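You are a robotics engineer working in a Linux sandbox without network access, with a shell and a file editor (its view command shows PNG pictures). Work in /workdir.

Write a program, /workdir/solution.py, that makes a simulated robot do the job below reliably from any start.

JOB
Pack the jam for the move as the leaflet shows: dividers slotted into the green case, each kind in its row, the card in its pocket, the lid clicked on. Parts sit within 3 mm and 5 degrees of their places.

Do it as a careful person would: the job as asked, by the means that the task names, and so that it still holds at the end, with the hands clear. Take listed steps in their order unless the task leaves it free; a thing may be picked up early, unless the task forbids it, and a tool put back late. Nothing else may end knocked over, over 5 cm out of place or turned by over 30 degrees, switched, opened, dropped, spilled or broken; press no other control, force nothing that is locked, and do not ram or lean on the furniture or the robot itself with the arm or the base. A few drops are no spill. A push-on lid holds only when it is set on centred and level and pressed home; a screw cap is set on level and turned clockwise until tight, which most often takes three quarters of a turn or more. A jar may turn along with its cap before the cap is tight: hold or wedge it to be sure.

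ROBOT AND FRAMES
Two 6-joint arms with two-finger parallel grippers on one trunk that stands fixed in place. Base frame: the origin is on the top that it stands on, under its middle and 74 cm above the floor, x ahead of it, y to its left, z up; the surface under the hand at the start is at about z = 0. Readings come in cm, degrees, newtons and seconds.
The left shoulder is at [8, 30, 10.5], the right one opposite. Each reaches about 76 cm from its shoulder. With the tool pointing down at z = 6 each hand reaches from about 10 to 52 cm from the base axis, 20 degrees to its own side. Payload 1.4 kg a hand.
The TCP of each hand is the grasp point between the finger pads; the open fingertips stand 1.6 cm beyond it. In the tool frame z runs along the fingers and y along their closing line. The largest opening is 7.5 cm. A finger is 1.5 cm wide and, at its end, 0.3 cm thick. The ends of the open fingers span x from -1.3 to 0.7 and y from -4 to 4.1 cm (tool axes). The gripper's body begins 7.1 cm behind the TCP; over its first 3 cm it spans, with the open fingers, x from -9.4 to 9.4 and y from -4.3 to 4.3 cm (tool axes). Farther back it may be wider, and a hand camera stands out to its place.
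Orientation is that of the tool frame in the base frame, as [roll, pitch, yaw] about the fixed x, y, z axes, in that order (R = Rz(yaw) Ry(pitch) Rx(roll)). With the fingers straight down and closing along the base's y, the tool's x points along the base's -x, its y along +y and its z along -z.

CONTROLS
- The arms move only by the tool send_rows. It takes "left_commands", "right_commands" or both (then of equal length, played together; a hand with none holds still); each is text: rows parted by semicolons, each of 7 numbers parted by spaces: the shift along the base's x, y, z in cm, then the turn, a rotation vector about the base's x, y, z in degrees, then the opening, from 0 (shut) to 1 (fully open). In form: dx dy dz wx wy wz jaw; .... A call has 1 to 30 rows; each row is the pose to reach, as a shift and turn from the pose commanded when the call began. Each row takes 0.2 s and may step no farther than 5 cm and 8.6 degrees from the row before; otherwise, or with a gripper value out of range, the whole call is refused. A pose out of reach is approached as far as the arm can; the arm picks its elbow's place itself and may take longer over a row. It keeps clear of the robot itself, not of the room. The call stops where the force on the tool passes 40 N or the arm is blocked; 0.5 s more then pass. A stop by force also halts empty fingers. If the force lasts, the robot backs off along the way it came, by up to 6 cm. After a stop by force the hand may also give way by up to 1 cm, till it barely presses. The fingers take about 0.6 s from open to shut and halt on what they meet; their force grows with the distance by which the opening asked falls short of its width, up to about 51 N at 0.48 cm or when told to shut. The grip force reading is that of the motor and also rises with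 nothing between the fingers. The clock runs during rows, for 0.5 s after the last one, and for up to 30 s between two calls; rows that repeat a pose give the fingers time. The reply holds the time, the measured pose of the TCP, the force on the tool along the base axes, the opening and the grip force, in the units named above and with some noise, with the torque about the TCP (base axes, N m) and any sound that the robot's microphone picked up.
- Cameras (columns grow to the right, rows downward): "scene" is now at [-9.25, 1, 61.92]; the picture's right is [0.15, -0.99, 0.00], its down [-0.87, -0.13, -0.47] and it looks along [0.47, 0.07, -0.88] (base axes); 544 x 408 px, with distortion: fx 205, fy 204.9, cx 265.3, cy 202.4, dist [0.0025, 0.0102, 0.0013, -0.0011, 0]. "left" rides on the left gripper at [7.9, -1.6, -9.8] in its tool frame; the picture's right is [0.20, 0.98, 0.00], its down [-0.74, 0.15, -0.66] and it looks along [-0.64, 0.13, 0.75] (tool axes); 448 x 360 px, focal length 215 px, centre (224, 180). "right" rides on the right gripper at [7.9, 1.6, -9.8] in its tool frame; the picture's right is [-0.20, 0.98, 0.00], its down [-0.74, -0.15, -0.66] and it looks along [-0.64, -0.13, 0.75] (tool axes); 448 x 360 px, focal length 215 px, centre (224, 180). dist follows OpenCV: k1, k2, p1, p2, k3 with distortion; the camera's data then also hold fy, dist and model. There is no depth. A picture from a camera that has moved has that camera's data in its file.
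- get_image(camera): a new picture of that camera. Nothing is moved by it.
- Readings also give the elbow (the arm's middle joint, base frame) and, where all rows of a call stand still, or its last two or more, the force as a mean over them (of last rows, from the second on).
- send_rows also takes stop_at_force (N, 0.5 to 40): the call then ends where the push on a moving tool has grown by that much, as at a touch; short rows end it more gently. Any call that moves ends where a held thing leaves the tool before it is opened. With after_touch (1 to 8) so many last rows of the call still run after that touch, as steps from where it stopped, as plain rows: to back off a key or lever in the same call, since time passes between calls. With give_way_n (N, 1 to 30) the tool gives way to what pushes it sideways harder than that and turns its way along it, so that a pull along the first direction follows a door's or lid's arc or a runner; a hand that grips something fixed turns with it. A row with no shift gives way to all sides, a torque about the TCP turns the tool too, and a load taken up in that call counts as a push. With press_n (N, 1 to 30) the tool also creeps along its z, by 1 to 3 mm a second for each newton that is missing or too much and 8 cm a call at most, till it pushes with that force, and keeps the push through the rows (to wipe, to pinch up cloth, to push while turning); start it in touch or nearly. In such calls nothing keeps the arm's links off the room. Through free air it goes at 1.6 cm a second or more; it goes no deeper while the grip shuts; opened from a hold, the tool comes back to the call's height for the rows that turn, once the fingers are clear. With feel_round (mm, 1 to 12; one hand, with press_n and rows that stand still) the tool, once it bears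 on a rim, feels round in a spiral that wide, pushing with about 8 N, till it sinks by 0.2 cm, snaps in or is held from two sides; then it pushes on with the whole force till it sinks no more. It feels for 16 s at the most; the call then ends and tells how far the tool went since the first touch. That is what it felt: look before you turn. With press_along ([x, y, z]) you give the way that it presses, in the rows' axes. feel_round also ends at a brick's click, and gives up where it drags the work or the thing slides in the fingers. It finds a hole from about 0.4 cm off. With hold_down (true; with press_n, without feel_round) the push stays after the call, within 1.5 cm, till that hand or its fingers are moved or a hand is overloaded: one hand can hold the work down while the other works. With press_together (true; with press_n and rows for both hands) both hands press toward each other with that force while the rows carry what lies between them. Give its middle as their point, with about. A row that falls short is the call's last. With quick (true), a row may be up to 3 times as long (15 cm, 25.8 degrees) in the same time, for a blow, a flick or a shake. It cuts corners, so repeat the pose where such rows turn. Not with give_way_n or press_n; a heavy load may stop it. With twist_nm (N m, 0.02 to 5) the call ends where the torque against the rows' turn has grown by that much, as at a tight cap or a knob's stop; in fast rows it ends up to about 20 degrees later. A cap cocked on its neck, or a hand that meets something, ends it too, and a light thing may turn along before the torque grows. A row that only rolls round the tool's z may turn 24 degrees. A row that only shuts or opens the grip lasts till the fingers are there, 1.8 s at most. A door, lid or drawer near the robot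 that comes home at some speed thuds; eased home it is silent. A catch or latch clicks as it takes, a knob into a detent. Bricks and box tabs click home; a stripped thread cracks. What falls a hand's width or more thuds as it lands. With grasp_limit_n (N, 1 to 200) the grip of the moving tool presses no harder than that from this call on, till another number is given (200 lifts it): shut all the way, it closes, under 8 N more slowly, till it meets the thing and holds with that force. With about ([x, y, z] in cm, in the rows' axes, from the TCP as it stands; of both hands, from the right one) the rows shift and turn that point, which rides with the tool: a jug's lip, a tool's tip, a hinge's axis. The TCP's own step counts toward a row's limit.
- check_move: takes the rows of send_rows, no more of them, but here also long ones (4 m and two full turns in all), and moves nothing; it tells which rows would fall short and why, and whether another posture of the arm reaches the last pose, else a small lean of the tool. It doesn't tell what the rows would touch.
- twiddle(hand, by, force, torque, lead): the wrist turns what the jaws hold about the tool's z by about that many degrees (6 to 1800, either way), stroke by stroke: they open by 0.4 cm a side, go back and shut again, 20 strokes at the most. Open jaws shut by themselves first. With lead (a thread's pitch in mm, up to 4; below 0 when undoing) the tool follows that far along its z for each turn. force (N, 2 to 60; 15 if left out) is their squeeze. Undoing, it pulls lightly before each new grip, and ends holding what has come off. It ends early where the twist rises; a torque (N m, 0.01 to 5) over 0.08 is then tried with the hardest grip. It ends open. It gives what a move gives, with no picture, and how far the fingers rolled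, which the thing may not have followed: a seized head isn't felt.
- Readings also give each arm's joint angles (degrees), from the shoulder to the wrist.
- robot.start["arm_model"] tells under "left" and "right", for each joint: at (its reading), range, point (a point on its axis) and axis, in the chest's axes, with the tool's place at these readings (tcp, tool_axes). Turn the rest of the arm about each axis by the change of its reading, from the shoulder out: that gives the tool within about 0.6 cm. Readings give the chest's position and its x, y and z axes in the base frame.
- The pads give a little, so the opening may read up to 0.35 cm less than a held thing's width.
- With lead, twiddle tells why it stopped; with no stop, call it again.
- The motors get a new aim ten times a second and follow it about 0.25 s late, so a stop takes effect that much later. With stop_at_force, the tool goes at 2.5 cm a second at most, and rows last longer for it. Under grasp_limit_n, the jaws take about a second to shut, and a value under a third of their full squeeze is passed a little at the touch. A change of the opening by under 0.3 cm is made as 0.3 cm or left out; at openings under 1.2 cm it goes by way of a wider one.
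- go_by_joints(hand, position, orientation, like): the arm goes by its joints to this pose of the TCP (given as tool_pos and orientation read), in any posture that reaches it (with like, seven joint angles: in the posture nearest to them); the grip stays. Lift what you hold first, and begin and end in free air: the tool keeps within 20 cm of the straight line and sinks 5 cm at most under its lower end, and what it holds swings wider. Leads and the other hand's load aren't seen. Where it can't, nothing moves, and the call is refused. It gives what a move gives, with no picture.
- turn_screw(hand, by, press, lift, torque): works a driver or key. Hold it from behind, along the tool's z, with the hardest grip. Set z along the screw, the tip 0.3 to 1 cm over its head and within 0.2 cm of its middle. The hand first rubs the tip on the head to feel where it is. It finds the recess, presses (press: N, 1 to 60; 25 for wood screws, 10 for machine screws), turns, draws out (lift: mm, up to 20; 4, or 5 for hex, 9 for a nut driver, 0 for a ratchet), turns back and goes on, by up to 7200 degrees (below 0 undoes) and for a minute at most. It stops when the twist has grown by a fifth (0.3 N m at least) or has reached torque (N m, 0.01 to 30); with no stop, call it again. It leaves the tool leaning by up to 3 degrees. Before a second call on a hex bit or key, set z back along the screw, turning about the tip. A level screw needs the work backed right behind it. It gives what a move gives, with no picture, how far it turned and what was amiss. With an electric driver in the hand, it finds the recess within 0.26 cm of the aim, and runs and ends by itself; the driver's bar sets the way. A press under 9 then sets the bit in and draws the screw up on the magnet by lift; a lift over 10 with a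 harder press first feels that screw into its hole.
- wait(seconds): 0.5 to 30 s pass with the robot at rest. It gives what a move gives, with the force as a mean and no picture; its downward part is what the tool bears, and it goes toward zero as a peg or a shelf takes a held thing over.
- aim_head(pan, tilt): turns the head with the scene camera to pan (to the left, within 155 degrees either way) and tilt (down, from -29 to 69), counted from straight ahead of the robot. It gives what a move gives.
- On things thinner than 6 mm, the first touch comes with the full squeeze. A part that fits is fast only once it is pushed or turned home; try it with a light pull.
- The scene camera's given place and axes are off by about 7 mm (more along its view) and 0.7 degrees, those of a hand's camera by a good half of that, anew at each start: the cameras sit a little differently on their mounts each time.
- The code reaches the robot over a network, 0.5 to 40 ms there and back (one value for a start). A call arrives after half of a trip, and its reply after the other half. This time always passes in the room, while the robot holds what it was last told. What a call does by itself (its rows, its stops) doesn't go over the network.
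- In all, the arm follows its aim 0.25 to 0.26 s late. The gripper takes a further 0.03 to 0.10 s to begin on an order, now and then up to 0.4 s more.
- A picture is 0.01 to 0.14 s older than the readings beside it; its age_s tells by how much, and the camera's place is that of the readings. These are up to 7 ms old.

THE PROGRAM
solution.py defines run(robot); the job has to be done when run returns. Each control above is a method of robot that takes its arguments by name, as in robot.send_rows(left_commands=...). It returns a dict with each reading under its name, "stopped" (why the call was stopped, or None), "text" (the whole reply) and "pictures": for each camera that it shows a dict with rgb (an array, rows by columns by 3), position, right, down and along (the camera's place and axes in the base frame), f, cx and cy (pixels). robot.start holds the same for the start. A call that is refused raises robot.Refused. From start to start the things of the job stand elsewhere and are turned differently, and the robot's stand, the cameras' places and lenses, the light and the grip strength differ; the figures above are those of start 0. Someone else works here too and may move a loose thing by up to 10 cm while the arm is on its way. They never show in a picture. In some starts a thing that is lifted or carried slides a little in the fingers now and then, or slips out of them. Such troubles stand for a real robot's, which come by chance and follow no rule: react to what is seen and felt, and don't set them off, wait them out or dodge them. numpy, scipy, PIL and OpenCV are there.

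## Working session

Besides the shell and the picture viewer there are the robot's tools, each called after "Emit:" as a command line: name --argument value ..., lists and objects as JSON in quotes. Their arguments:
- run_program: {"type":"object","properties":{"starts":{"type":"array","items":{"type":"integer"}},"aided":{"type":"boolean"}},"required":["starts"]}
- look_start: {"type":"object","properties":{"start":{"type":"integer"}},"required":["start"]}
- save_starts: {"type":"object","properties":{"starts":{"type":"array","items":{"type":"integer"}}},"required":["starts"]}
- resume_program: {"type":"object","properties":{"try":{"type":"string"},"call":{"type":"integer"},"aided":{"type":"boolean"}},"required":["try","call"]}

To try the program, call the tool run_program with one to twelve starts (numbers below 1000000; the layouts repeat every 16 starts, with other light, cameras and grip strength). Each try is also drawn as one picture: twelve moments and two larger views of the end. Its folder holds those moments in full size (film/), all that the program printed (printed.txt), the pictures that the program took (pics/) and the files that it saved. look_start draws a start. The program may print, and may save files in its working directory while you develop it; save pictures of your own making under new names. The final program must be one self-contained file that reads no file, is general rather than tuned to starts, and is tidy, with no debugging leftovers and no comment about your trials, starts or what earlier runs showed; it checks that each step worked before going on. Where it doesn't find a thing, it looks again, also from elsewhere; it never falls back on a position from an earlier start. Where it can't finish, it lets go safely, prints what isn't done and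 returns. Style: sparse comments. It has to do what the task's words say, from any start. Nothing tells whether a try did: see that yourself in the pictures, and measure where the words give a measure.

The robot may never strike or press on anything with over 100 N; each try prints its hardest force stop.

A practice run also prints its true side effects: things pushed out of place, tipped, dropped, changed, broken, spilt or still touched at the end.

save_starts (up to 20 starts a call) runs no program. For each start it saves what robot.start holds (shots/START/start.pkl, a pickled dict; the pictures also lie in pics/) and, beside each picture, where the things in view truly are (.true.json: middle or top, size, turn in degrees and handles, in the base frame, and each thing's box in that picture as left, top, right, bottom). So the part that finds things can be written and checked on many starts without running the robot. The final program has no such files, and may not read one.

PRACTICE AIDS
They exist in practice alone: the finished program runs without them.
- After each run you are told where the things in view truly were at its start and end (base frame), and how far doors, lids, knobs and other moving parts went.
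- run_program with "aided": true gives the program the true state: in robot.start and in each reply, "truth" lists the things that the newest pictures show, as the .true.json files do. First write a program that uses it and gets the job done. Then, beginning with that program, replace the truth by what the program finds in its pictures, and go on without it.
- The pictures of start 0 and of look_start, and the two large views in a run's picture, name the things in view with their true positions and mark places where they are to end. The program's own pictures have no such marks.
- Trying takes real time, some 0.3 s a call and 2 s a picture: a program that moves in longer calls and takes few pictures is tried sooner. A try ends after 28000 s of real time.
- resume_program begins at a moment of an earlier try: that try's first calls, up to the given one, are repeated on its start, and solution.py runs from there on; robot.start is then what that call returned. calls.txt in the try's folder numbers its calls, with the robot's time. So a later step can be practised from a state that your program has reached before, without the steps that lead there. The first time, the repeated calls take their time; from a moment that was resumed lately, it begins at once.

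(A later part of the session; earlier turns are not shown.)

View /workdir/v/m0.png

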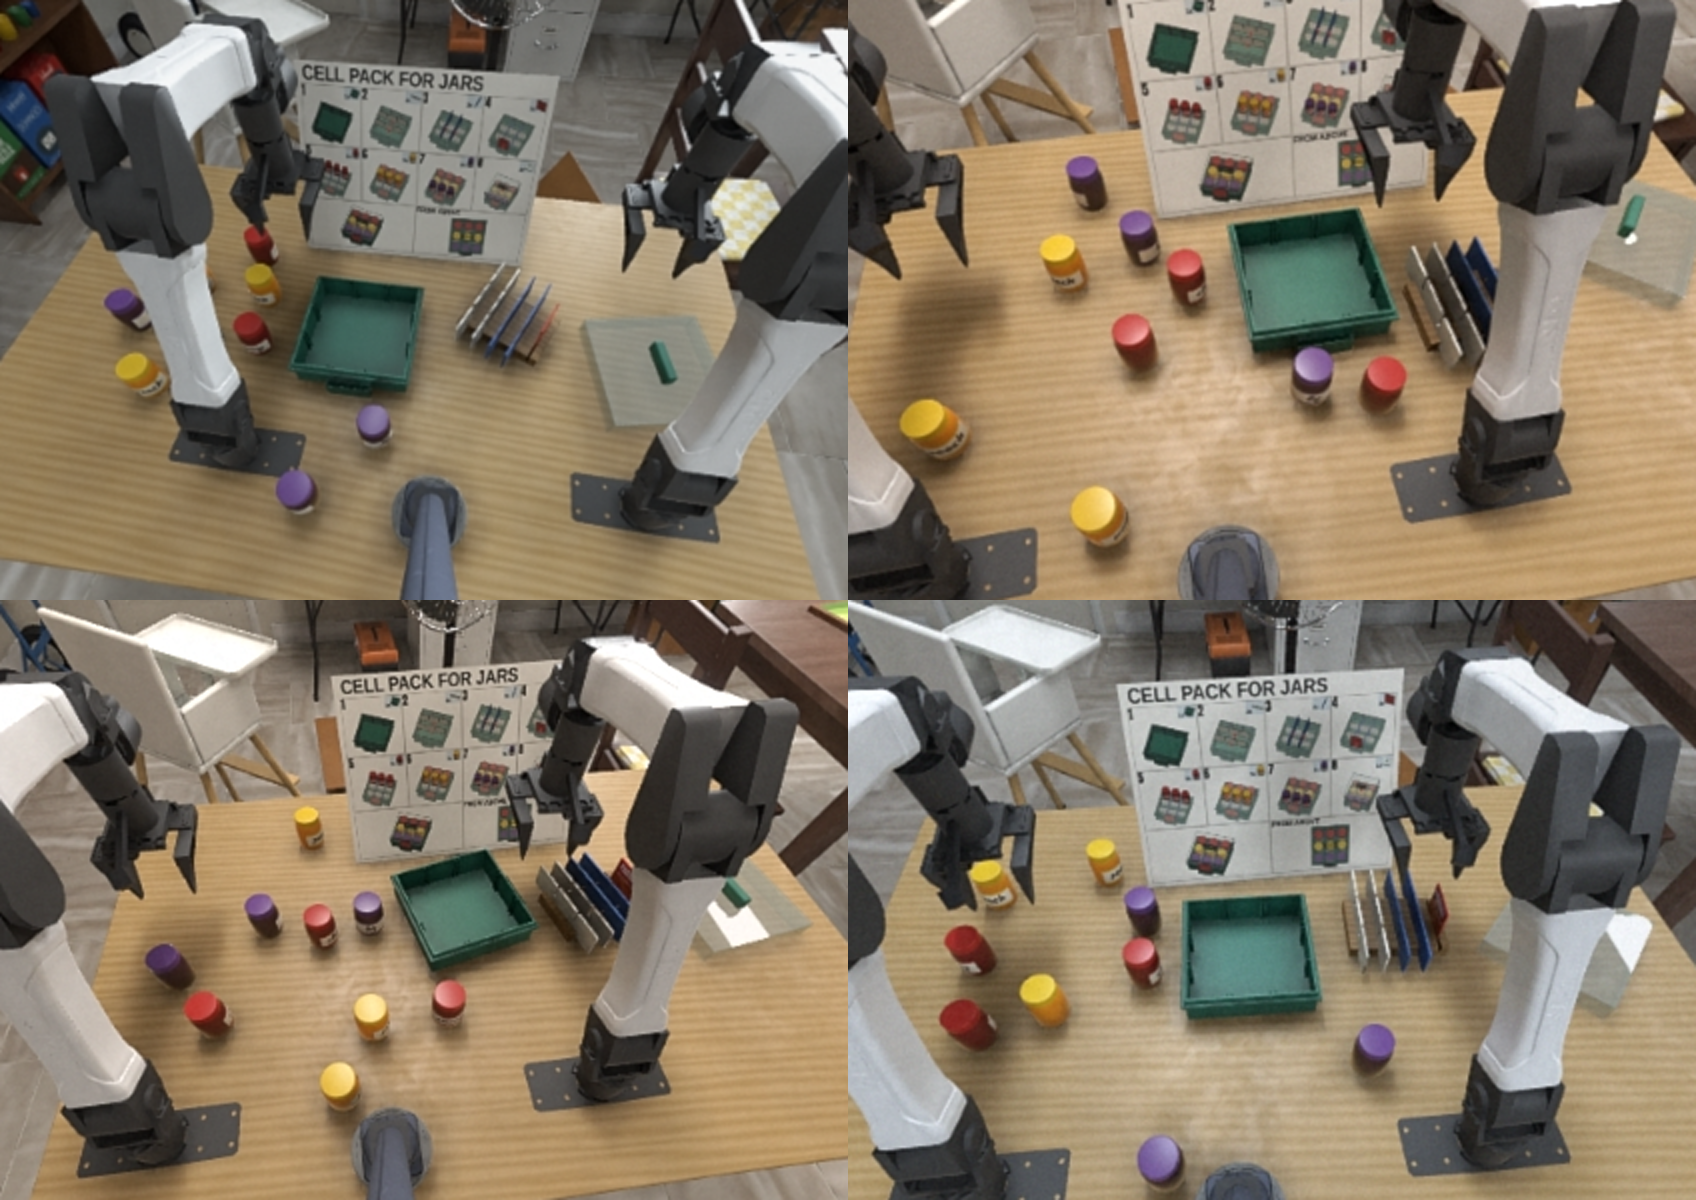

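View /workdir/v/leaf.png

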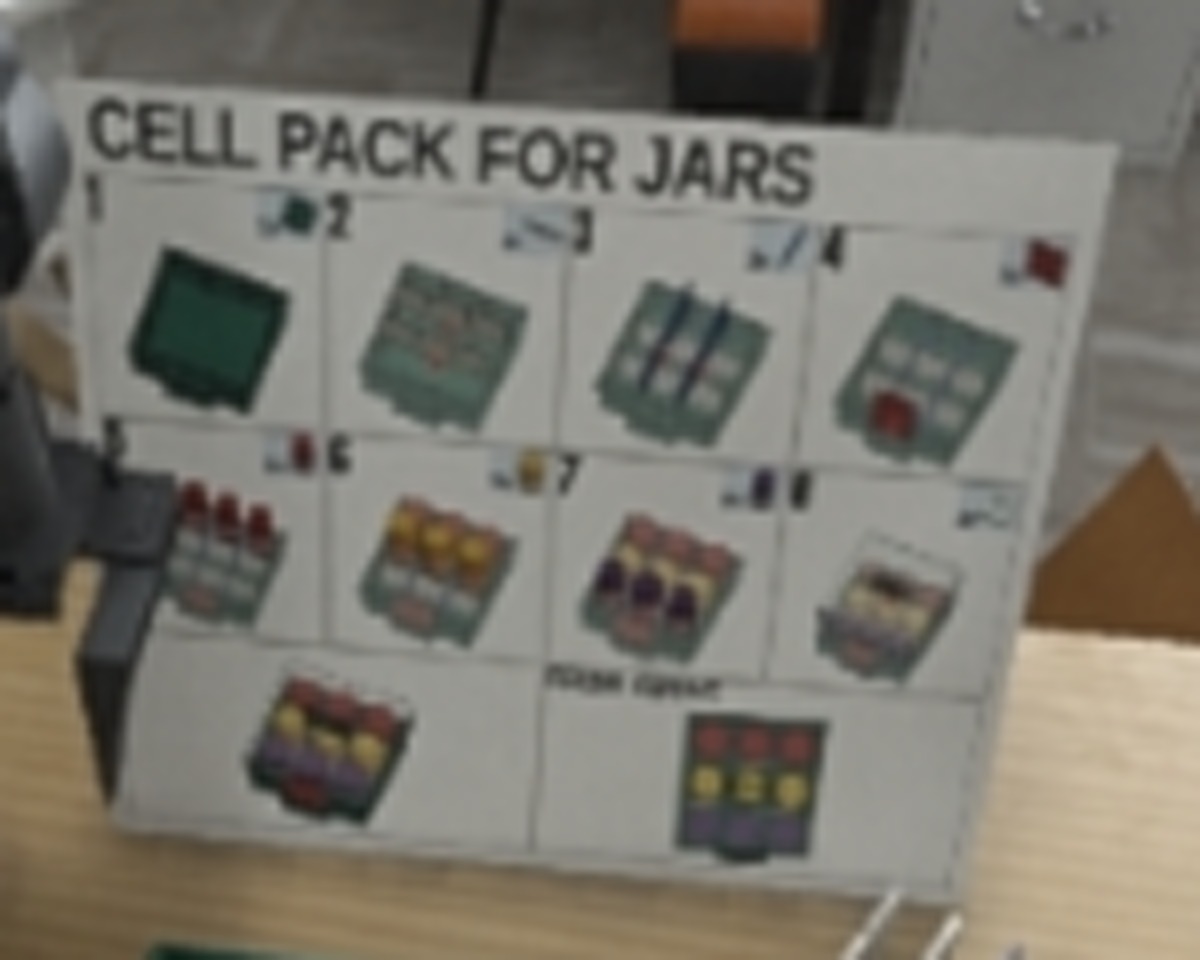

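View /workdir/v/m1.png

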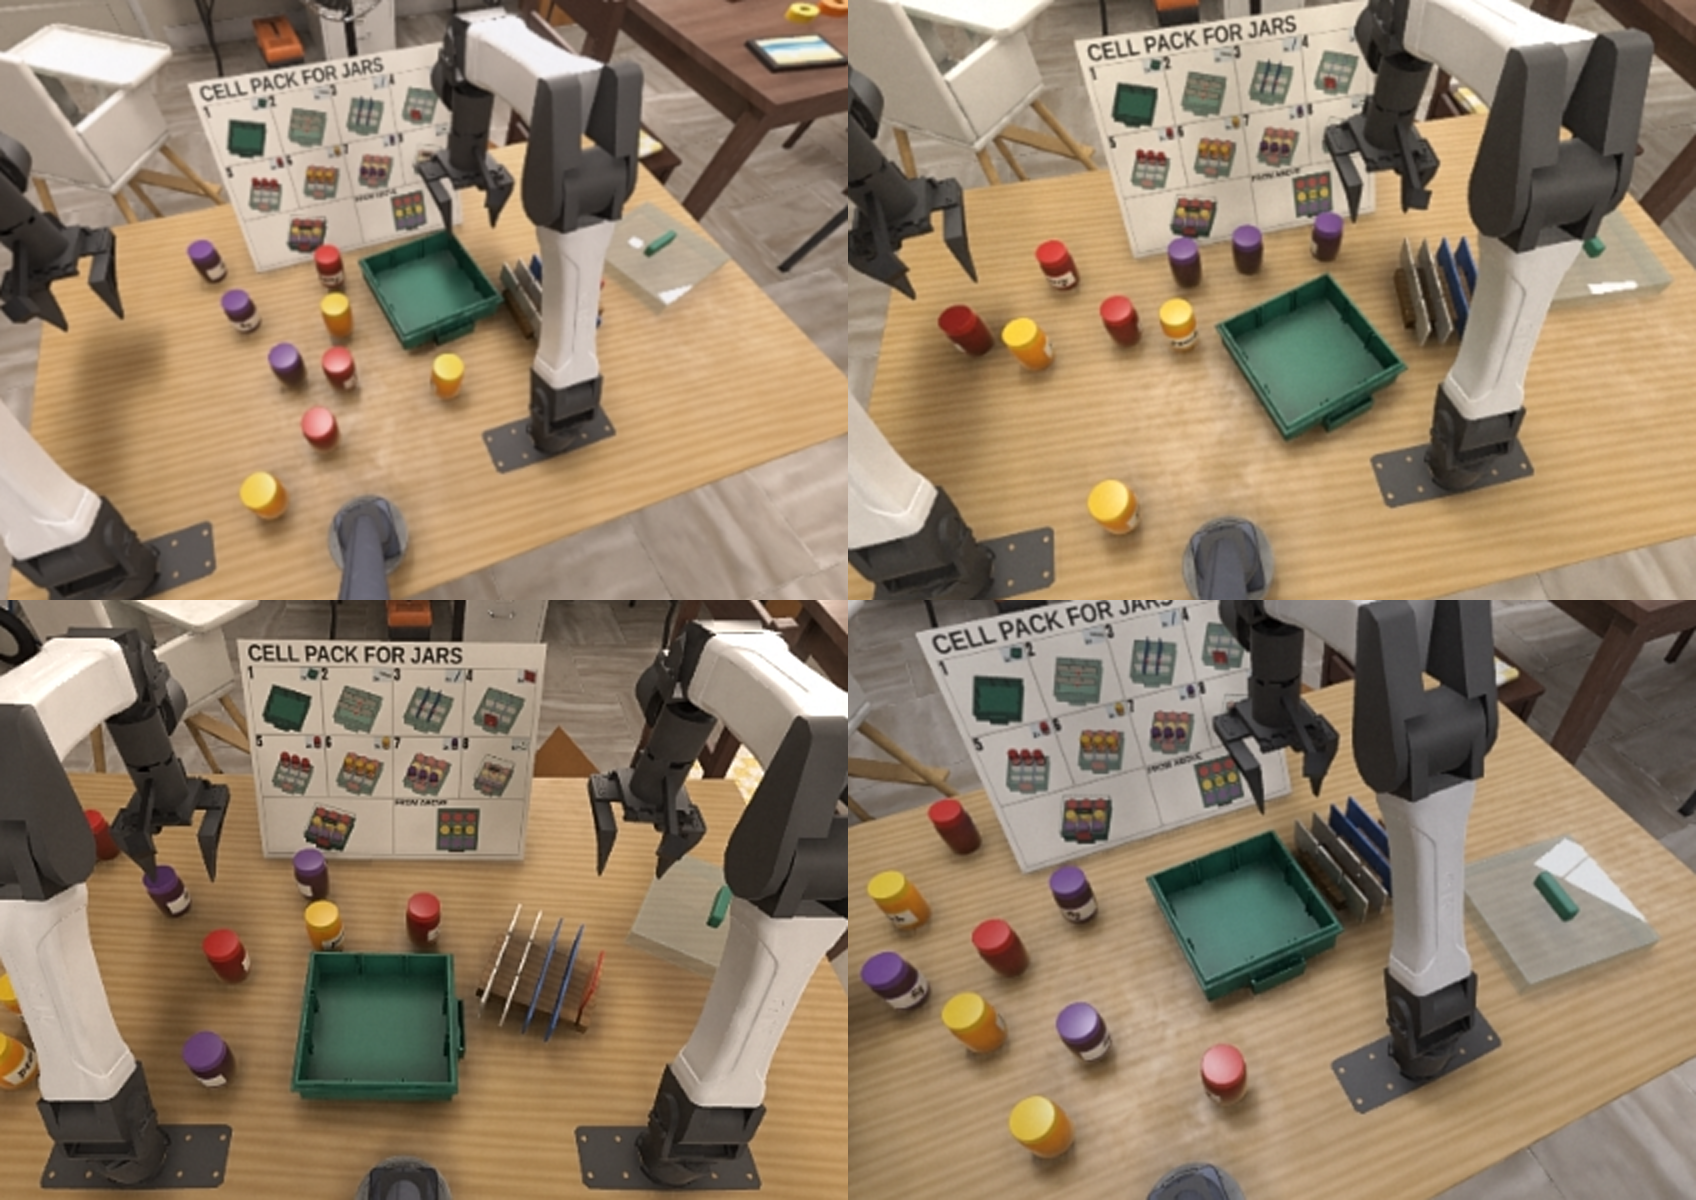

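View /workdir/v/m2.png

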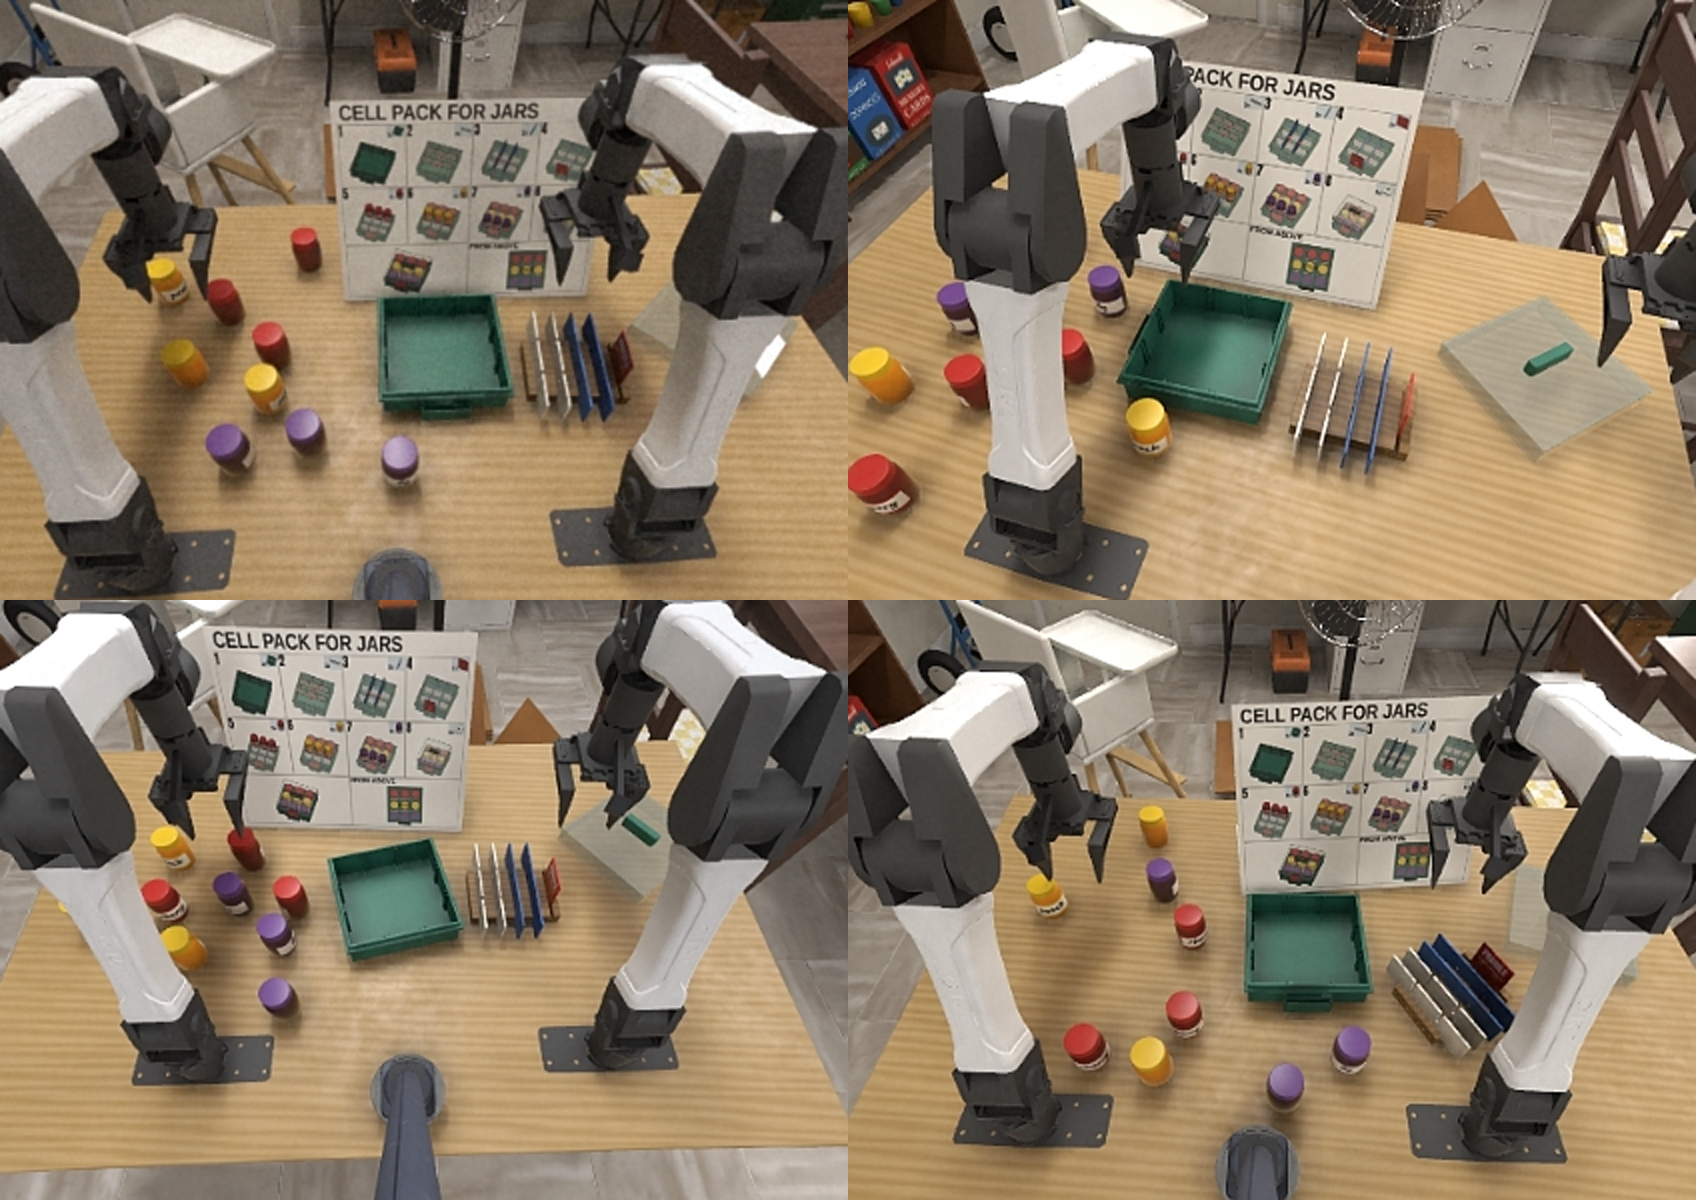

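View /workdir/v/m3.png

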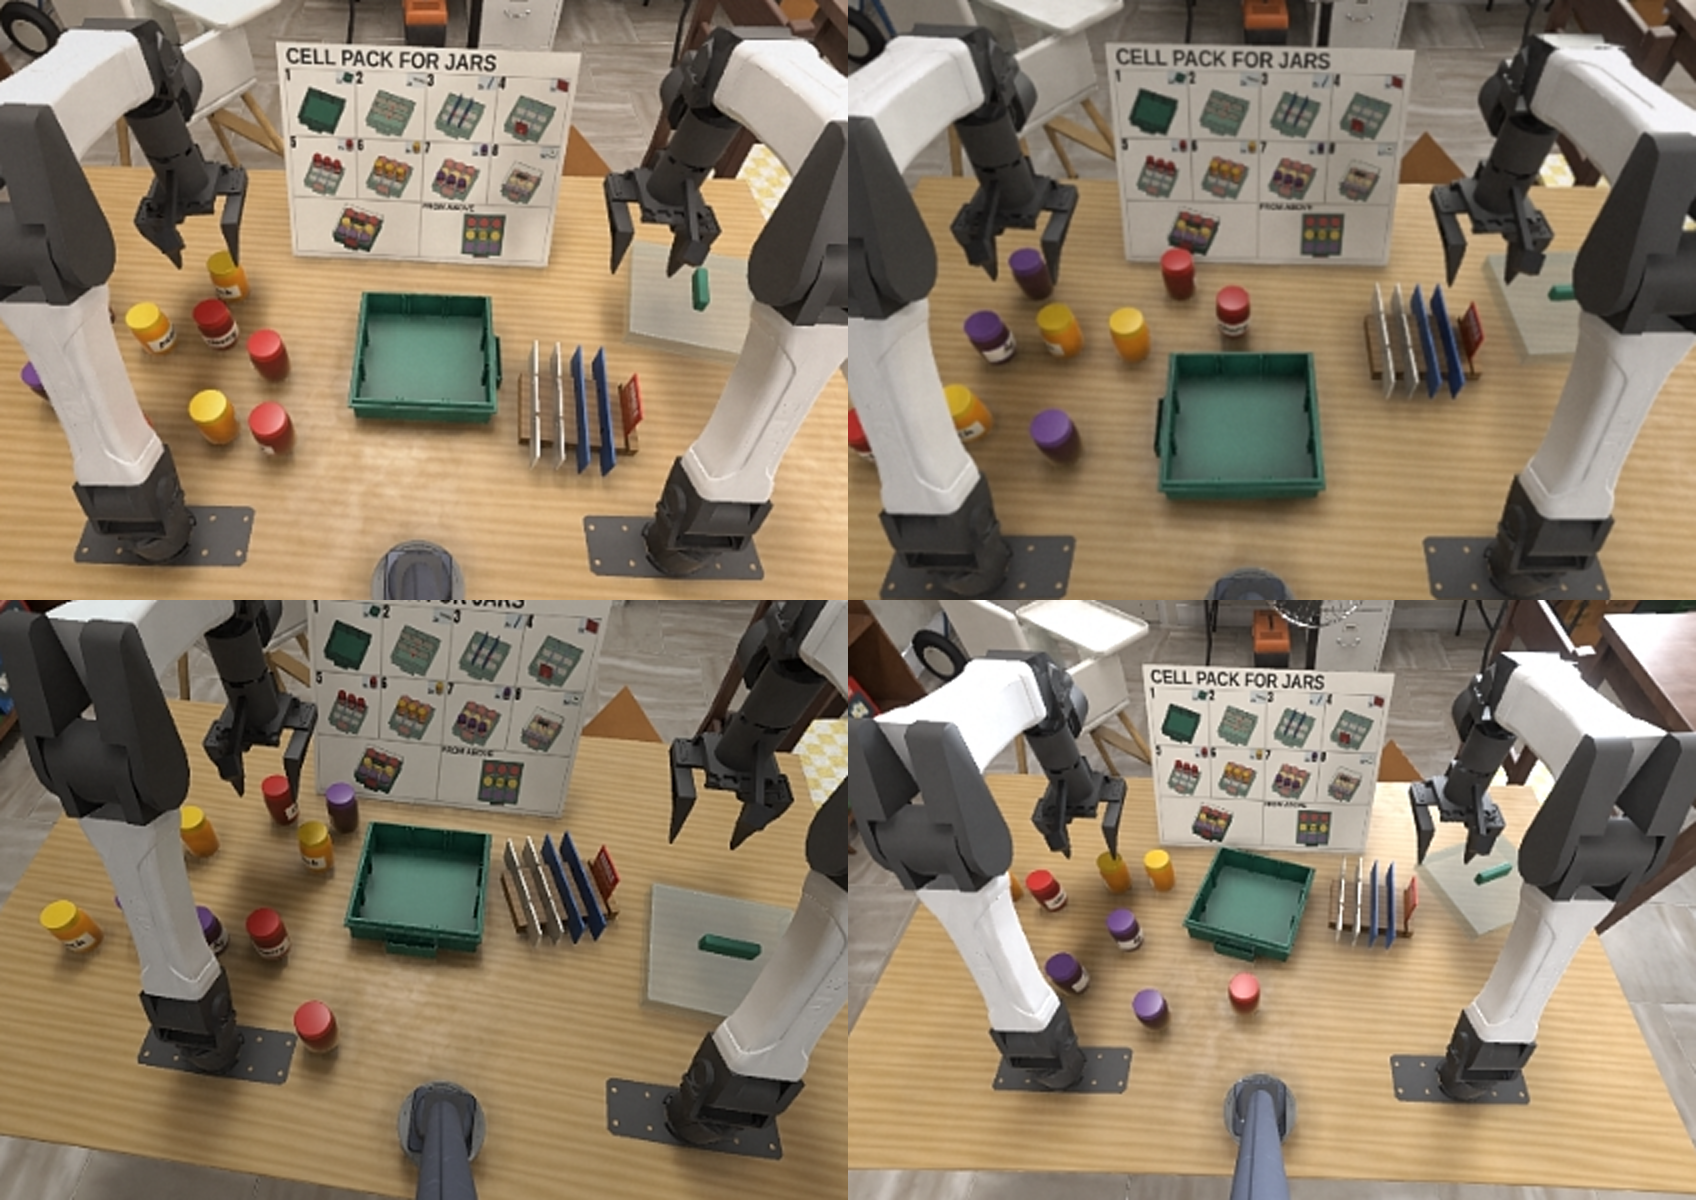

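```bash
cd /workdir; cat > t2.py <<'E'
import pickle, json, numpy as np
for i in range(16):
    s=pickle.load(open(f'shots/{i}/start.pkl','rb'))
    p=s['pictures']['scene']
    print('==',i,'head',s['head pan, tilt'],'cam',p['position'],p['f'],p['rgb'].shape,p.get('dist'),p.get('model'),'L',s['left_tool_pos'],'R',s['right_tool_pos'],s['pictures']['left']['f'],s['pictures']['right']['f'],s['chest position'])
    seen={}
    for c in ('scene','left','right'):
        for t in json.load(open(f'shots/{i}/pics/000_{c}.true.json'))['things']:
            seen[(t['name'],tuple(t['centre']))]=t
    jars=[]
    for (n,c),t in seen.items():
        if 'jar' in n: jars.append(f"{n[:3]}({c[0]:.0f},{c[1]:.0f})")
        else: print('   ',n,c,t['size'],t['yaw'],t['foot_top_z'],{k:v for k,v in t.items() if k not in('name','centre','size','yaw','tilt','foot_top_z','box')})
    print('   ',len(jars),' '.join(jars))
E
python3 t2.py
```

```text
== 0 head [8.5, 61.9] cam [-9.25  1.   61.92] 205.0 (408, 544, 3) [ 0.0025  0.0102  0.0013 -0.0011  0.    ] radial L [39.67, 29.67, 12.09] R [39.73, -29.64, 12.55] 214.9 214.9 [-0.0, -0.01, 10.5]
    jam case (27.1, 15.1, 2.6) [19.2, 20.4, 5.2] -90.0 [0.0, 5.2] {}
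    white divider (36.7, -4.5, 3.0) [17.2, 0.3, 4.4] 155.0 [0.8, 5.2] {}
    blue divider (34.2, -9.9, 3.0) [17.2, 0.3, 4.4] 155.0 [0.8, 5.2] {}
    white divider (35.4, -7.2, 3.0) [17.2, 0.3, 4.4] 155.0 [0.8, 5.2] {}
    blue divider (32.9, -12.7, 3.0) [17.2, 0.3, 4.4] 155.0 [0.8, 5.2] {}
    fragile card (31.6, -15.4, 4.2) [6.4, 0.3, 6.8] 155.0 [0.8, 7.6] {}
    clear lid (27.7, -33.6, 2.8) [19.2, 19.2, 5.6] -169.0 [0.0, 5.6] {}
    slotted block (34.2, -9.9, 1.1) [15.0, 10.0, 2.2] -115.0 [0.0, 2.2] {}
    8 che(24,32) che(43,37) pea(34,34) pea(14,47) pea(35,47) fig(0,18) fig(26,55) fig(11,10)
== 1 head [-10.2, 60.5] cam [-9.11 -1.24 62.08] 275.7 (408, 544, 3) [ 0.0025  0.0102  0.0013 -0.0011  0.    ] radial L [39.72, 29.69, 11.0] R [39.74, -29.66, 12.08] 214.9 214.9 [0.01, 0.0, 10.5]
    jam case (35.5, -16.2, 2.6) [19.2, 20.4, 5.2] -90.0 [0.0, 5.2] {}
    white divider (28.3, -30.8, 3.0) [17.2, 0.3, 4.4] -178.0 [0.8, 5.2] {}
    blue divider (28.5, -36.8, 3.0) [17.2, 0.3, 4.4] -178.0 [0.8, 5.2] {}
    white divider (28.4, -33.8, 3.0) [17.2, 0.3, 4.4] -178.0 [0.8, 5.2] {}
    blue divider (28.6, -39.8, 3.0) [17.2, 0.3, 4.4] -178.0 [0.8, 5.2] {}
    fragile card (28.7, -42.8, 4.2) [6.4, 0.3, 6.8] -178.0 [0.8, 7.6] {}
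    clear lid (37.4, -62.9, 2.8) [19.2, 19.2, 5.6] 140.0 [0.0, 5.6] {}
    9 che(38,-0) che(18,-21) che(29,7) pea(43,16) pea(22,30) pea(8,12) fig(46,6) fig(58,12) fig(21,-13)
== 2 head [-8.0, 59.3] cam [-8.9  -1.   62.24] 216.3 (408, 544, 3) [ 0.0025  0.0102  0.0013 -0.0011  0.    ] radial L [39.64, 29.68, 11.79] R [39.41, -29.68, 12.33] 214.9 214.9 [-0.01, 0.01, 10.5]
    jam case (37.5, -16.7, 2.6) [19.2, 20.4, 5.2] 13.0 [0.0, 5.2] {}
    white divider (34.5, -33.7, 3.0) [17.2, 0.3, 4.4] -166.0 [0.8, 5.2] {}
    blue divider (36.0, -39.5, 3.0) [17.2, 0.3, 4.4] -166.0 [0.8, 5.2] {}
    white divider (35.3, -36.6, 3.0) [17.2, 0.3, 4.4] -166.0 [0.8, 5.2] {}
    blue divider (36.8, -42.4, 3.0) [17.2, 0.3, 4.4] -166.0 [0.8, 5.2] {}
    fragile card (37.5, -45.3, 4.2) [6.4, 0.3, 6.8] -166.0 [0.8, 7.6] {}
    clear lid (33.6, -62.6, 2.8) [19.2, 19.2, 5.6] 9.0 [0.0, 5.6] {}
    9 che(22,24) che(19,-10) che(36,8) pea(9,6) pea(59,10) pea(18,1) fig(37,-0) fig(31,31) fig(39,17)
== 3 head [-5.1, 56.3] cam [-8.5  -0.67 62.62] 253.5 (408, 544, 3) [ 0.0025  0.0102  0.0013 -0.0011  0.    ] radial L [39.85, 29.66, 12.37] R [39.62, -29.65, 12.19] 214.9 214.9 [-0.0, -0.0, 10.5]
    jam case (35.4, -3.4, 2.6) [19.2, 20.4, 5.2] 89.0 [0.0, 5.2] {}
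    white divider (39.4, -20.6, 3.0) [17.2, 0.3, 4.4] 176.0 [0.8, 5.2] {}
    blue divider (39.1, -26.6, 3.0) [17.2, 0.3, 4.4] 176.0 [0.8, 5.2] {}
    white divider (39.2, -23.6, 3.0) [17.2, 0.3, 4.4] 176.0 [0.8, 5.2] {}
    blue divider (38.9, -29.6, 3.0) [17.2, 0.3, 4.4] 176.0 [0.8, 5.2] {}
    fragile card (38.7, -32.6, 4.2) [6.4, 0.3, 6.8] 176.0 [0.8, 7.6] {}
    clear lid (34.4, -52.2, 2.8) [19.2, 19.2, 5.6] 47.0 [0.0, 5.6] {}
    9 che(26,34) che(34,12) che(38,37) pea(28,25) pea(55,19) pea(51,36) fig(43,12) fig(17,-18) fig(6,8)
== 4 head [-18.3, 60.4] cam [-9.34 -2.21 62.1 ] 211.8 (408, 544, 3) [ 0.0025  0.0102  0.0013 -0.0011  0.    ] radial L [39.81, 29.68, 11.86] R [39.8, -29.66, 12.18] 214.9 214.9 [-0.0, -0.0, 10.51]
    jam case (36.6, -21.4, 2.6) [19.2, 20.4, 5.2] -82.0 [0.0, 5.2] {}
    white divider (27.6, -35.6, 3.0) [17.2, 0.3, 4.4] -178.0 [0.8, 5.2] {}
    blue divider (27.8, -41.6, 3.0) [17.2, 0.3, 4.4] -178.0 [0.8, 5.2] {}
    white divider (27.7, -38.6, 3.0) [17.2, 0.3, 4.4] -178.0 [0.8, 5.2] {}
    blue divider (27.9, -44.6, 3.0) [17.2, 0.3, 4.4] -178.0 [0.8, 5.2] {}
    clear lid (31.8, -65.1, 2.8) [19.2, 19.2, 5.6] -72.0 [0.0, 5.6] {}
    slotted block (27.8, -41.6, 1.1) [15.0, 10.0, 2.2] -88.0 [0.0, 2.2] {}
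    9 che(16,3) che(25,-2) che(46,-6) pea(9,12) pea(18,-18) pea(35,-4) fig(41,11) fig(54,15) fig(28,5)
== 5 head [-11.9, 60.4] cam [-9.14 -1.44 62.09] 248.0 (408, 544, 3) [ 0.0025  0.0102  0.0013 -0.0011  0.    ] radial L [39.66, 29.64, 12.81] R [39.91, -29.69, 12.82] 214.9 214.9 [0.01, -0.0, 10.5]
    jam case (24.5, -16.1, 2.6) [19.2, 20.4, 5.2] -72.0 [0.0, 5.2] {}
    white divider (31.9, -34.1, 3.0) [17.2, 0.3, 4.4] 170.0 [0.8, 5.2] {}
    blue divider (30.9, -40.0, 3.0) [17.2, 0.3, 4.4] 170.0 [0.8, 5.2] {}
    white divider (31.4, -37.0, 3.0) [17.2, 0.3, 4.4] 170.0 [0.8, 5.2] {}
    blue divider (30.4, -42.9, 3.0) [17.2, 0.3, 4.4] 170.0 [0.8, 5.2] {}
    clear lid (34.8, -63.2, 2.8) [19.2, 19.2, 5.6] 178.0 [0.0, 5.6] {}
    slotted block (30.9, -40.0, 1.1) [15.0, 10.0, 2.2] -100.0 [0.0, 2.2] {}
    9 che(39,31) che(35,9) che(48,18) pea(9,12) pea(33,1) pea(34,22) fig(44,-2) fig(45,-24) fig(45,-11)
== 6 head [0.3, 57.2] cam [-8.590e+00  5.000e-02  6.249e+01] 263.1 (408, 544, 3) [ 0.0025  0.0102  0.0013 -0.0011  0.    ] radial L [39.72, 29.67, 10.45] R [39.69, -29.64, 12.24] 214.9 214.9 [-0.01, -0.0, 10.5]
    jam case (21.6, 2.7, 2.6) [19.2, 20.4, 5.2] -1.0 [0.0, 5.2] {}
    white divider (31.2, -12.9, 3.0) [17.2, 0.3, 4.4] 158.0 [0.8, 5.2] {}
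    blue divider (28.9, -18.4, 3.0) [17.2, 0.3, 4.4] 158.0 [0.8, 5.2] {}
    white divider (30.0, -15.6, 3.0) [17.2, 0.3, 4.4] 158.0 [0.8, 5.2] {}
    blue divider (27.7, -21.2, 3.0) [17.2, 0.3, 4.4] 158.0 [0.8, 5.2] {}
    fragile card (26.6, -24.0, 4.2) [6.4, 0.3, 6.8] 158.0 [0.8, 7.6] {}
    clear lid (39.6, -44.9, 2.8) [19.2, 19.2, 5.6] 150.0 [0.0, 5.6] {}
    9 che(54,49) che(31,24) che(38,-2) pea(16,47) pea(36,11) pea(24,48) fig(46,14) fig(16,23) fig(42,35)
== 7 head [-25.5, 58.9] cam [-9.49 -3.11 62.29] 283.9 (408, 544, 3) [ 0.0025  0.0102  0.0013 -0.0011  0.    ] radial L [39.68, 29.65, 11.66] R [39.69, -29.62, 12.17] 214.9 214.9 [0.01, 0.0, 10.49]
    jam case (31.5, -19.3, 2.6) [19.2, 20.4, 5.2] -88.0 [0.0, 5.2] {}
    white divider (33.2, -32.8, 3.0) [17.2, 0.3, 4.4] -175.0 [0.8, 5.2] {}
    blue divider (33.7, -38.7, 3.0) [17.2, 0.3, 4.4] -175.0 [0.8, 5.2] {}
    white divider (33.4, -35.7, 3.0) [17.2, 0.3, 4.4] -175.0 [0.8, 5.2] {}
    blue divider (33.9, -41.7, 3.0) [17.2, 0.3, 4.4] -175.0 [0.8, 5.2] {}
    fragile card (34.2, -44.7, 4.2) [6.4, 0.3, 6.8] -175.0 [0.8, 7.6] {}
    clear lid (15.6, -56.3, 2.8) [19.2, 19.2, 5.6] -5.0 [0.0, 5.6] {}
    9 che(39,10) che(12,-8) che(63,12) pea(30,15) pea(15,11) pea(52,21) fig(23,4) fig(43,-0) fig(40,23)
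== 8 head [-4.0, 56.3] cam [-8.49 -0.52 62.62] 234.2 (408, 544, 3) [ 0.0025  0.0102  0.0013 -0.0011  0.    ] radial L [39.69, 29.65, 11.67] R [39.64, -29.69, 12.21] 214.9 214.9 [0.01, 0.01, 10.51]
    jam case (33.5, -8.2, 2.6) [19.2, 20.4, 5.2] -91.0 [0.0, 5.2] {}
    white divider (30.6, -22.4, 3.0) [17.2, 0.3, 4.4] 175.0 [0.8, 5.2] {}
    blue divider (30.1, -28.3, 3.0) [17.2, 0.3, 4.4] 175.0 [0.8, 5.2] {}
    white divider (30.3, -25.4, 3.0) [17.2, 0.3, 4.4] 175.0 [0.8, 5.2] {}
    blue divider (29.8, -31.3, 3.0) [17.2, 0.3, 4.4] 175.0 [0.8, 5.2] {}
    fragile card (29.6, -34.3, 4.2) [6.4, 0.3, 6.8] 175.0 [0.8, 7.6] {}
    clear lid (36.7, -52.7, 2.8) [19.2, 19.2, 5.6] -138.0 [0.0, 5.6] {}
    9 che(36,17) che(56,14) che(45,26) pea(50,36) pea(28,18) pea(33,30) fig(19,21) fig(16,-1) fig(20,11)
== 9 head [15.5, 52.7] cam [-8.35  2.12 63.11] 275.6 (408, 544, 3) [ 0.0025  0.0102  0.0013 -0.0011  0.    ] radial L [39.74, 29.66, 11.65] R [39.69, -29.63, 12.18] 214.9 214.9 [-0.01, 0.0, 10.49]
    jam case (36.2, 22.2, 2.6) [19.2, 20.4, 5.2] -179.0 [0.0, 5.2] {}
    white divider (32.3, 6.7, 3.0) [17.2, 0.3, 4.4] 179.0 [0.8, 5.2] {}
    blue divider (32.2, 0.7, 3.0) [17.2, 0.3, 4.4] 179.0 [0.8, 5.2] {}
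    white divider (32.3, 3.7, 3.0) [17.2, 0.3, 4.4] 179.0 [0.8, 5.2] {}
    blue divider (32.2, -2.3, 3.0) [17.2, 0.3, 4.4] 179.0 [0.8, 5.2] {}
    fragile card (32.1, -5.3, 4.2) [6.4, 0.3, 6.8] 179.0 [0.8, 7.6] {}
    clear lid (44.7, -22.8, 2.8) [19.2, 19.2, 5.6] -47.0 [0.0, 5.6] {}
    9 che(7,51) che(22,49) che(29,39) pea(20,61) pea(22,25) pea(52,51) fig(42,39) fig(35,48) fig(33,58)
== 10 head [-1.3, 64.2] cam [-9.48 -0.15 61.64] 209.3 (408, 544, 3) [ 0.0025  0.0102  0.0013 -0.0011  0.    ] radial L [39.66, 29.66, 11.68] R [39.61, -29.7, 12.21] 214.9 214.9 [0.01, 0.01, 10.52]
    jam case (32.9, 1.8, 2.6) [19.2, 20.4, 5.2] 103.0 [0.0, 5.2] {}
    white divider (33.0, -13.0, 3.0) [17.2, 0.3, 4.4] -180.0 [0.8, 5.2] {}
    blue divider (33.0, -19.0, 3.0) [17.2, 0.3, 4.4] 180.0 [0.8, 5.2] {}
    white divider (33.0, -16.0, 3.0) [17.2, 0.3, 4.4] -180.0 [0.8, 5.2] {}
    blue divider (33.0, -22.0, 3.0) [17.2, 0.3, 4.4] 180.0 [0.8, 5.2] {}
    fragile card (33.0, -25.0, 4.2) [6.4, 0.3, 6.8] -180.0 [0.8, 7.6] {}
    clear lid (44.3, -43.1, 2.8) [19.2, 19.2, 5.6] -144.0 [0.0, 5.6] {}
    slotted block (33.0, -19.0, 1.1) [15.0, 10.0, 2.2] -90.0 [0.0, 2.2] {}
    8 che(32,40) che(32,19) che(43,28) pea(23,35) pea(43,41) fig(14,19) fig(33,28) fig(25,20)
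== 11 head [1.4, 56.6] cam [-8.51  0.18 62.57] 228.0 (408, 544, 3) [ 0.0025  0.0102  0.0013 -0.0011  0.    ] radial L [39.83, 29.65, 11.85] R [39.71, -29.71, 12.2] 214.9 214.9 [-0.01, -0.01, 10.5]
    jam case (33.3, -6.6, 2.6) [19.2, 20.4, 5.2] -89.0 [0.0, 5.2] {}
    white divider (23.4, -24.2, 3.0) [17.2, 0.3, 4.4] -151.0 [0.8, 5.2] {}
    blue divider (26.3, -29.4, 3.0) [17.2, 0.3, 4.4] -151.0 [0.8, 5.2] {}
    white divider (24.8, -26.8, 3.0) [17.2, 0.3, 4.4] -151.0 [0.8, 5.2] {}
    blue divider (27.7, -32.0, 3.0) [17.2, 0.3, 4.4] -151.0 [0.8, 5.2] {}
    fragile card (29.2, -34.6, 4.2) [6.4, 0.3, 6.8] -151.0 [0.8, 7.6] {}
    clear lid (41.5, -52.1, 2.8) [19.2, 19.2, 5.6] -19.0 [0.0, 5.6] {}
    9 che(36,12) che(15,24) che(20,11) pea(60,22) pea(42,37) pea(13,15) fig(46,18) fig(16,-12) fig(10,-3)
== 12 head [0.8, 57.9] cam [-8.67  0.09 62.41] 255.7 (408, 544, 3) [ 0.0025  0.0102  0.0013 -0.0011  0.    ] radial L [39.67, 29.65, 11.77] R [39.56, -29.72, 12.29] 214.9 214.9 [0.01, -0.01, 10.49]
    jam case (30.8, -1.0, 2.6) [19.2, 20.4, 5.2] -1.0 [0.0, 5.2] {}
    white divider (23.4, -15.0, 3.0) [17.2, 0.3, 4.4] 175.0 [0.8, 5.2] {}
    blue divider (22.9, -20.9, 3.0) [17.2, 0.3, 4.4] 175.0 [0.8, 5.2] {}
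    white divider (23.2, -17.9, 3.0) [17.2, 0.3, 4.4] 175.0 [0.8, 5.2] {}
    blue divider (22.6, -23.9, 3.0) [17.2, 0.3, 4.4] 175.0 [0.8, 5.2] {}
    fragile card (22.3, -26.9, 4.2) [6.4, 0.3, 6.8] 175.0 [0.8, 7.6] {}
    clear lid (42.5, -41.5, 2.8) [19.2, 19.2, 5.6] -13.0 [0.0, 5.6] {}
    slotted block (22.9, -20.9, 1.1) [15.0, 10.0, 2.2] -95.0 [0.0, 2.2] {}
    8 che(29,21) che(18,19) che(34,29) pea(44,30) pea(20,26) pea(34,38) fig(24,49) fig(37,49)
== 13 head [-0.1, 56.6] cam [-8.510e+00 -1.000e-02  6.258e+01] 269.4 (408, 544, 3) [ 0.0025  0.0102  0.0013 -0.0011  0.    ] radial L [39.71, 29.67, 11.69] R [39.65, -29.66, 12.25] 214.9 214.9 [0.01, -0.0, 10.5]
    jam case (23.0, 1.8, 2.6) [19.2, 20.4, 5.2] -179.0 [0.0, 5.2] {}
    white divider (36.1, -18.1, 3.0) [17.2, 0.3, 4.4] -180.0 [0.8, 5.2] {}
    blue divider (36.1, -24.1, 3.0) [17.2, 0.3, 4.4] -180.0 [0.8, 5.2] {}
    white divider (36.1, -21.1, 3.0) [17.2, 0.3, 4.4] -180.0 [0.8, 5.2] {}
    blue divider (36.1, -27.1, 3.0) [17.2, 0.3, 4.4] -180.0 [0.8, 5.2] {}
    fragile card (36.1, -30.1, 4.2) [6.4, 0.3, 6.8] -180.0 [0.8, 7.6] {}
    clear lid (43.9, -47.1, 2.8) [19.2, 19.2, 5.6] -86.0 [0.0, 5.6] {}
    9 che(20,46) che(47,11) che(40,3) pea(24,36) pea(36,26) pea(36,17) fig(47,33) fig(35,36) fig(20,24)
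== 14 head [7.3, 62.6] cam [-9.32  0.86 61.83] 244.5 (408, 544, 3) [ 0.0025  0.0102  0.0013 -0.0011  0.    ] radial L [39.66, 29.66, 12.91] R [39.72, -29.64, 12.39] 214.9 214.9 [0.0, 0.01, 10.51]
    jam case (33.4, 7.0, 2.6) [19.2, 20.4, 5.2] -90.0 [0.0, 5.2] {}
    white divider (34.3, -7.7, 3.0) [17.2, 0.3, 4.4] -162.0 [0.8, 5.2] {}
    blue divider (36.1, -13.4, 3.0) [17.2, 0.3, 4.4] -162.0 [0.8, 5.2] {}
    white divider (35.2, -10.6, 3.0) [17.2, 0.3, 4.4] -162.0 [0.8, 5.2] {}
    blue divider (37.0, -16.3, 3.0) [17.2, 0.3, 4.4] -162.0 [0.8, 5.2] {}
    fragile card (37.9, -19.1, 4.2) [6.4, 0.3, 6.8] -162.0 [0.8, 7.6] {}
    clear lid (28.2, -35.2, 2.8) [19.2, 19.2, 5.6] -96.0 [0.0, 5.6] {}
    slotted block (36.1, -13.4, 1.1) [15.0, 10.0, 2.2] -72.0 [0.0, 2.2] {}
    8 che(10,17) che(22,27) che(47,32) pea(19,54) pea(38,24) pea(38,43) fig(46,22) fig(21,36)
== 15 head [1.9, 61.3] cam [-9.1   0.23 61.99] 206.0 (408, 544, 3) [ 0.0025  0.0102  0.0013 -0.0011  0.    ] radial L [39.44, 29.66, 11.69] R [39.65, -29.7, 12.21] 214.9 214.9 [0.02, -0.0, 10.5]
    jam case (36.0, 2.5, 2.6) [19.2, 20.4, 5.2] -105.0 [0.0, 5.2] {}
    white divider (37.6, -13.8, 3.0) [17.2, 0.3, 4.4] 173.0 [0.8, 5.2] {}
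    blue divider (36.9, -19.8, 3.0) [17.2, 0.3, 4.4] 173.0 [0.8, 5.2] {}
    white divider (37.3, -16.8, 3.0) [17.2, 0.3, 4.4] 173.0 [0.8, 5.2] {}
    blue divider (36.5, -22.7, 3.0) [17.2, 0.3, 4.4] 173.0 [0.8, 5.2] {}
    fragile card (36.2, -25.7, 4.2) [6.4, 0.3, 6.8] 173.0 [0.8, 7.6] {}
    clear lid (43.0, -42.2, 2.8) [19.2, 19.2, 5.6] -66.0 [0.0, 5.6] {}
    slotted block (36.9, -19.8, 1.1) [15.0, 10.0, 2.2] -97.0 [0.0, 2.2] {}
    8 che(18,3) che(37,40) pea(43,20) pea(42,28) pea(39,48) fig(14,17) fig(20,32) fig(29,24)
```

Emit:
look_start --start 6

```text
clock: 0.0
left_tool_pos: [39.72, 29.67, 10.45]
left_orientation: [-179.7, -0.7, 180.0]
left_force: [0.2, 0.2, -0.4]
left_ft_torque: [-0.02, 0.0, 0.04]
left_width: 7.5
left_gripper_force: 0.1
left_joint angles: [0.4, 25.1, 0.0, 78.6, 77.0, 89.7, 0.4]
left_elbow: [19.19, 29.89, 34.41]
right_tool_pos: [39.69, -29.64, 12.24]
right_orientation: [179.8, -1.4, -179.9]
right_force: [0.1, -0.7, -0.5]
right_ft_torque: [0.04, 0.0, 0.0]
right_width: 7.5
right_gripper_force: 0.0
right_joint angles: [0.4, 25.9, 0.0, 73.6, 81.9, 89.8, 0.3]
right_elbow: [19.5, -29.88, 34.31]
chest position: [-0.01, -0.0, 10.5]
chest axes: [[1.0, 0.0, 0.0], [0.0, 1.0, 0.0], [0.0, 0.0, 1.0]]
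head pan, tilt: [0.3, 57.2]
pictures: runs/002_start6/pics/000_scene.png, runs/002_start6/pics/000_right.png, runs/002_start6/pics/000_left.png
```

```bash
cd /workdir; cat > solution.py <<'E'
import numpy as np, pickle, time, os, sys
from scipy.spatial.transform import Rotation as Rot

def R_of(o): return Rot.from_euler('xyz', o, degrees=True).as_matrix()
def down(yaw, pitch=0, roll=0):
    return (Rot.from_euler('z', yaw, degrees=True)*Rot.from_euler('y', pitch, degrees=True)*Rot.from_euler('x', roll, degrees=True)).as_matrix() @ np.diag([-1.,1,-1])

def run(robot):
    s = robot.start
    print(os.getcwd(), sys.version, os.cpu_count())
    print([m for m in dir(robot) if not m.startswith('_')])
    print(s.get('truth'))
    log=[]
    cmd = {h:[np.array(s[h+'_tool_pos']), R_of(s[h+'_orientation']), 1.0] for h in ('left','right')}
    def move(h, p, R, jaw=None):
        p0,R0,j0 = cmd[h]
        jaw = j0 if jaw is None else jaw
        d = np.array(p)-p0; w = Rot.from_matrix(R@R0.T).as_rotvec(degrees=True)
        n = int(max(np.linalg.norm(d)/3, np.linalg.norm(w)/7, 1))+1
        rows = [np.r_[d*t, w*t, jaw] for t in list(np.arange(1,n+1)/n)+[1,1]]
        r = robot.send_rows(**{h+'_commands': '; '.join(' '.join('%.3f'%x for x in r) for r in rows)})
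        cmd[h] = [np.array(p,float), R, jaw]
        print(h, p, Rot.from_matrix(R).as_euler('xyz',degrees=True).round(1), '->', r[h+'_tool_pos'], r[h+'_orientation'], r['stopped'], r[h+'_force'], list(r['pictures']), r['clock'])
        return r
    def shot(c):
        r = robot.get_image(camera=c); log.append((c,r)); return r
    r = move('left', [25,45,25], down(30))
    print(r['text']); print(r.keys())
    r = shot('scene'); print(r['text']); print(r.keys())
    for p,R in [([22,-5,22],down(30,20)), ([22,2,14],down(0,25)), ([20,-8,12],down(90,10)), ([21,-6,10],down(90,35)), ([25,0,9],down(0,20)), ([21,8,9],down(90,25)),
                ([27,-25,14],down(68,10)), ([29,-18,14],down(-22,25)), ([32,-10,12],down(-110,0)), ([33,-42,14],down(-30,10)), ([27,-38,6],down(-30,-10)), ([35,-2,25],down(0,-20)), ([42,8,25],down(0,-20)), ([42,-8,25],down(0,-20)), ([42,-8,18],down(0,-20)), ([42,8,18],down(0,-20))]:
        move('right', [p[0],p[1],max(p[2],16)], R)
        move('right', p, R)
        shot('right')
        move('right', [p[0],p[1],max(p[2],16)], R)
    move('right', [30,-25,25], down(0))
    for j in (1,0.6,0.3,0):
        move('right', [30,-25,25], down(0), j); shot('right')
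        move('left', [25,45,25], down(30), j); shot('left')
    print(robot.check_move(right_commands='0 40 -15 0 0 0 1; 30 50 -15 0 0 0 1')['text'])
    pickle.dump(log, open('log.pkl','wb'))
E

```

```text
(no output)
```

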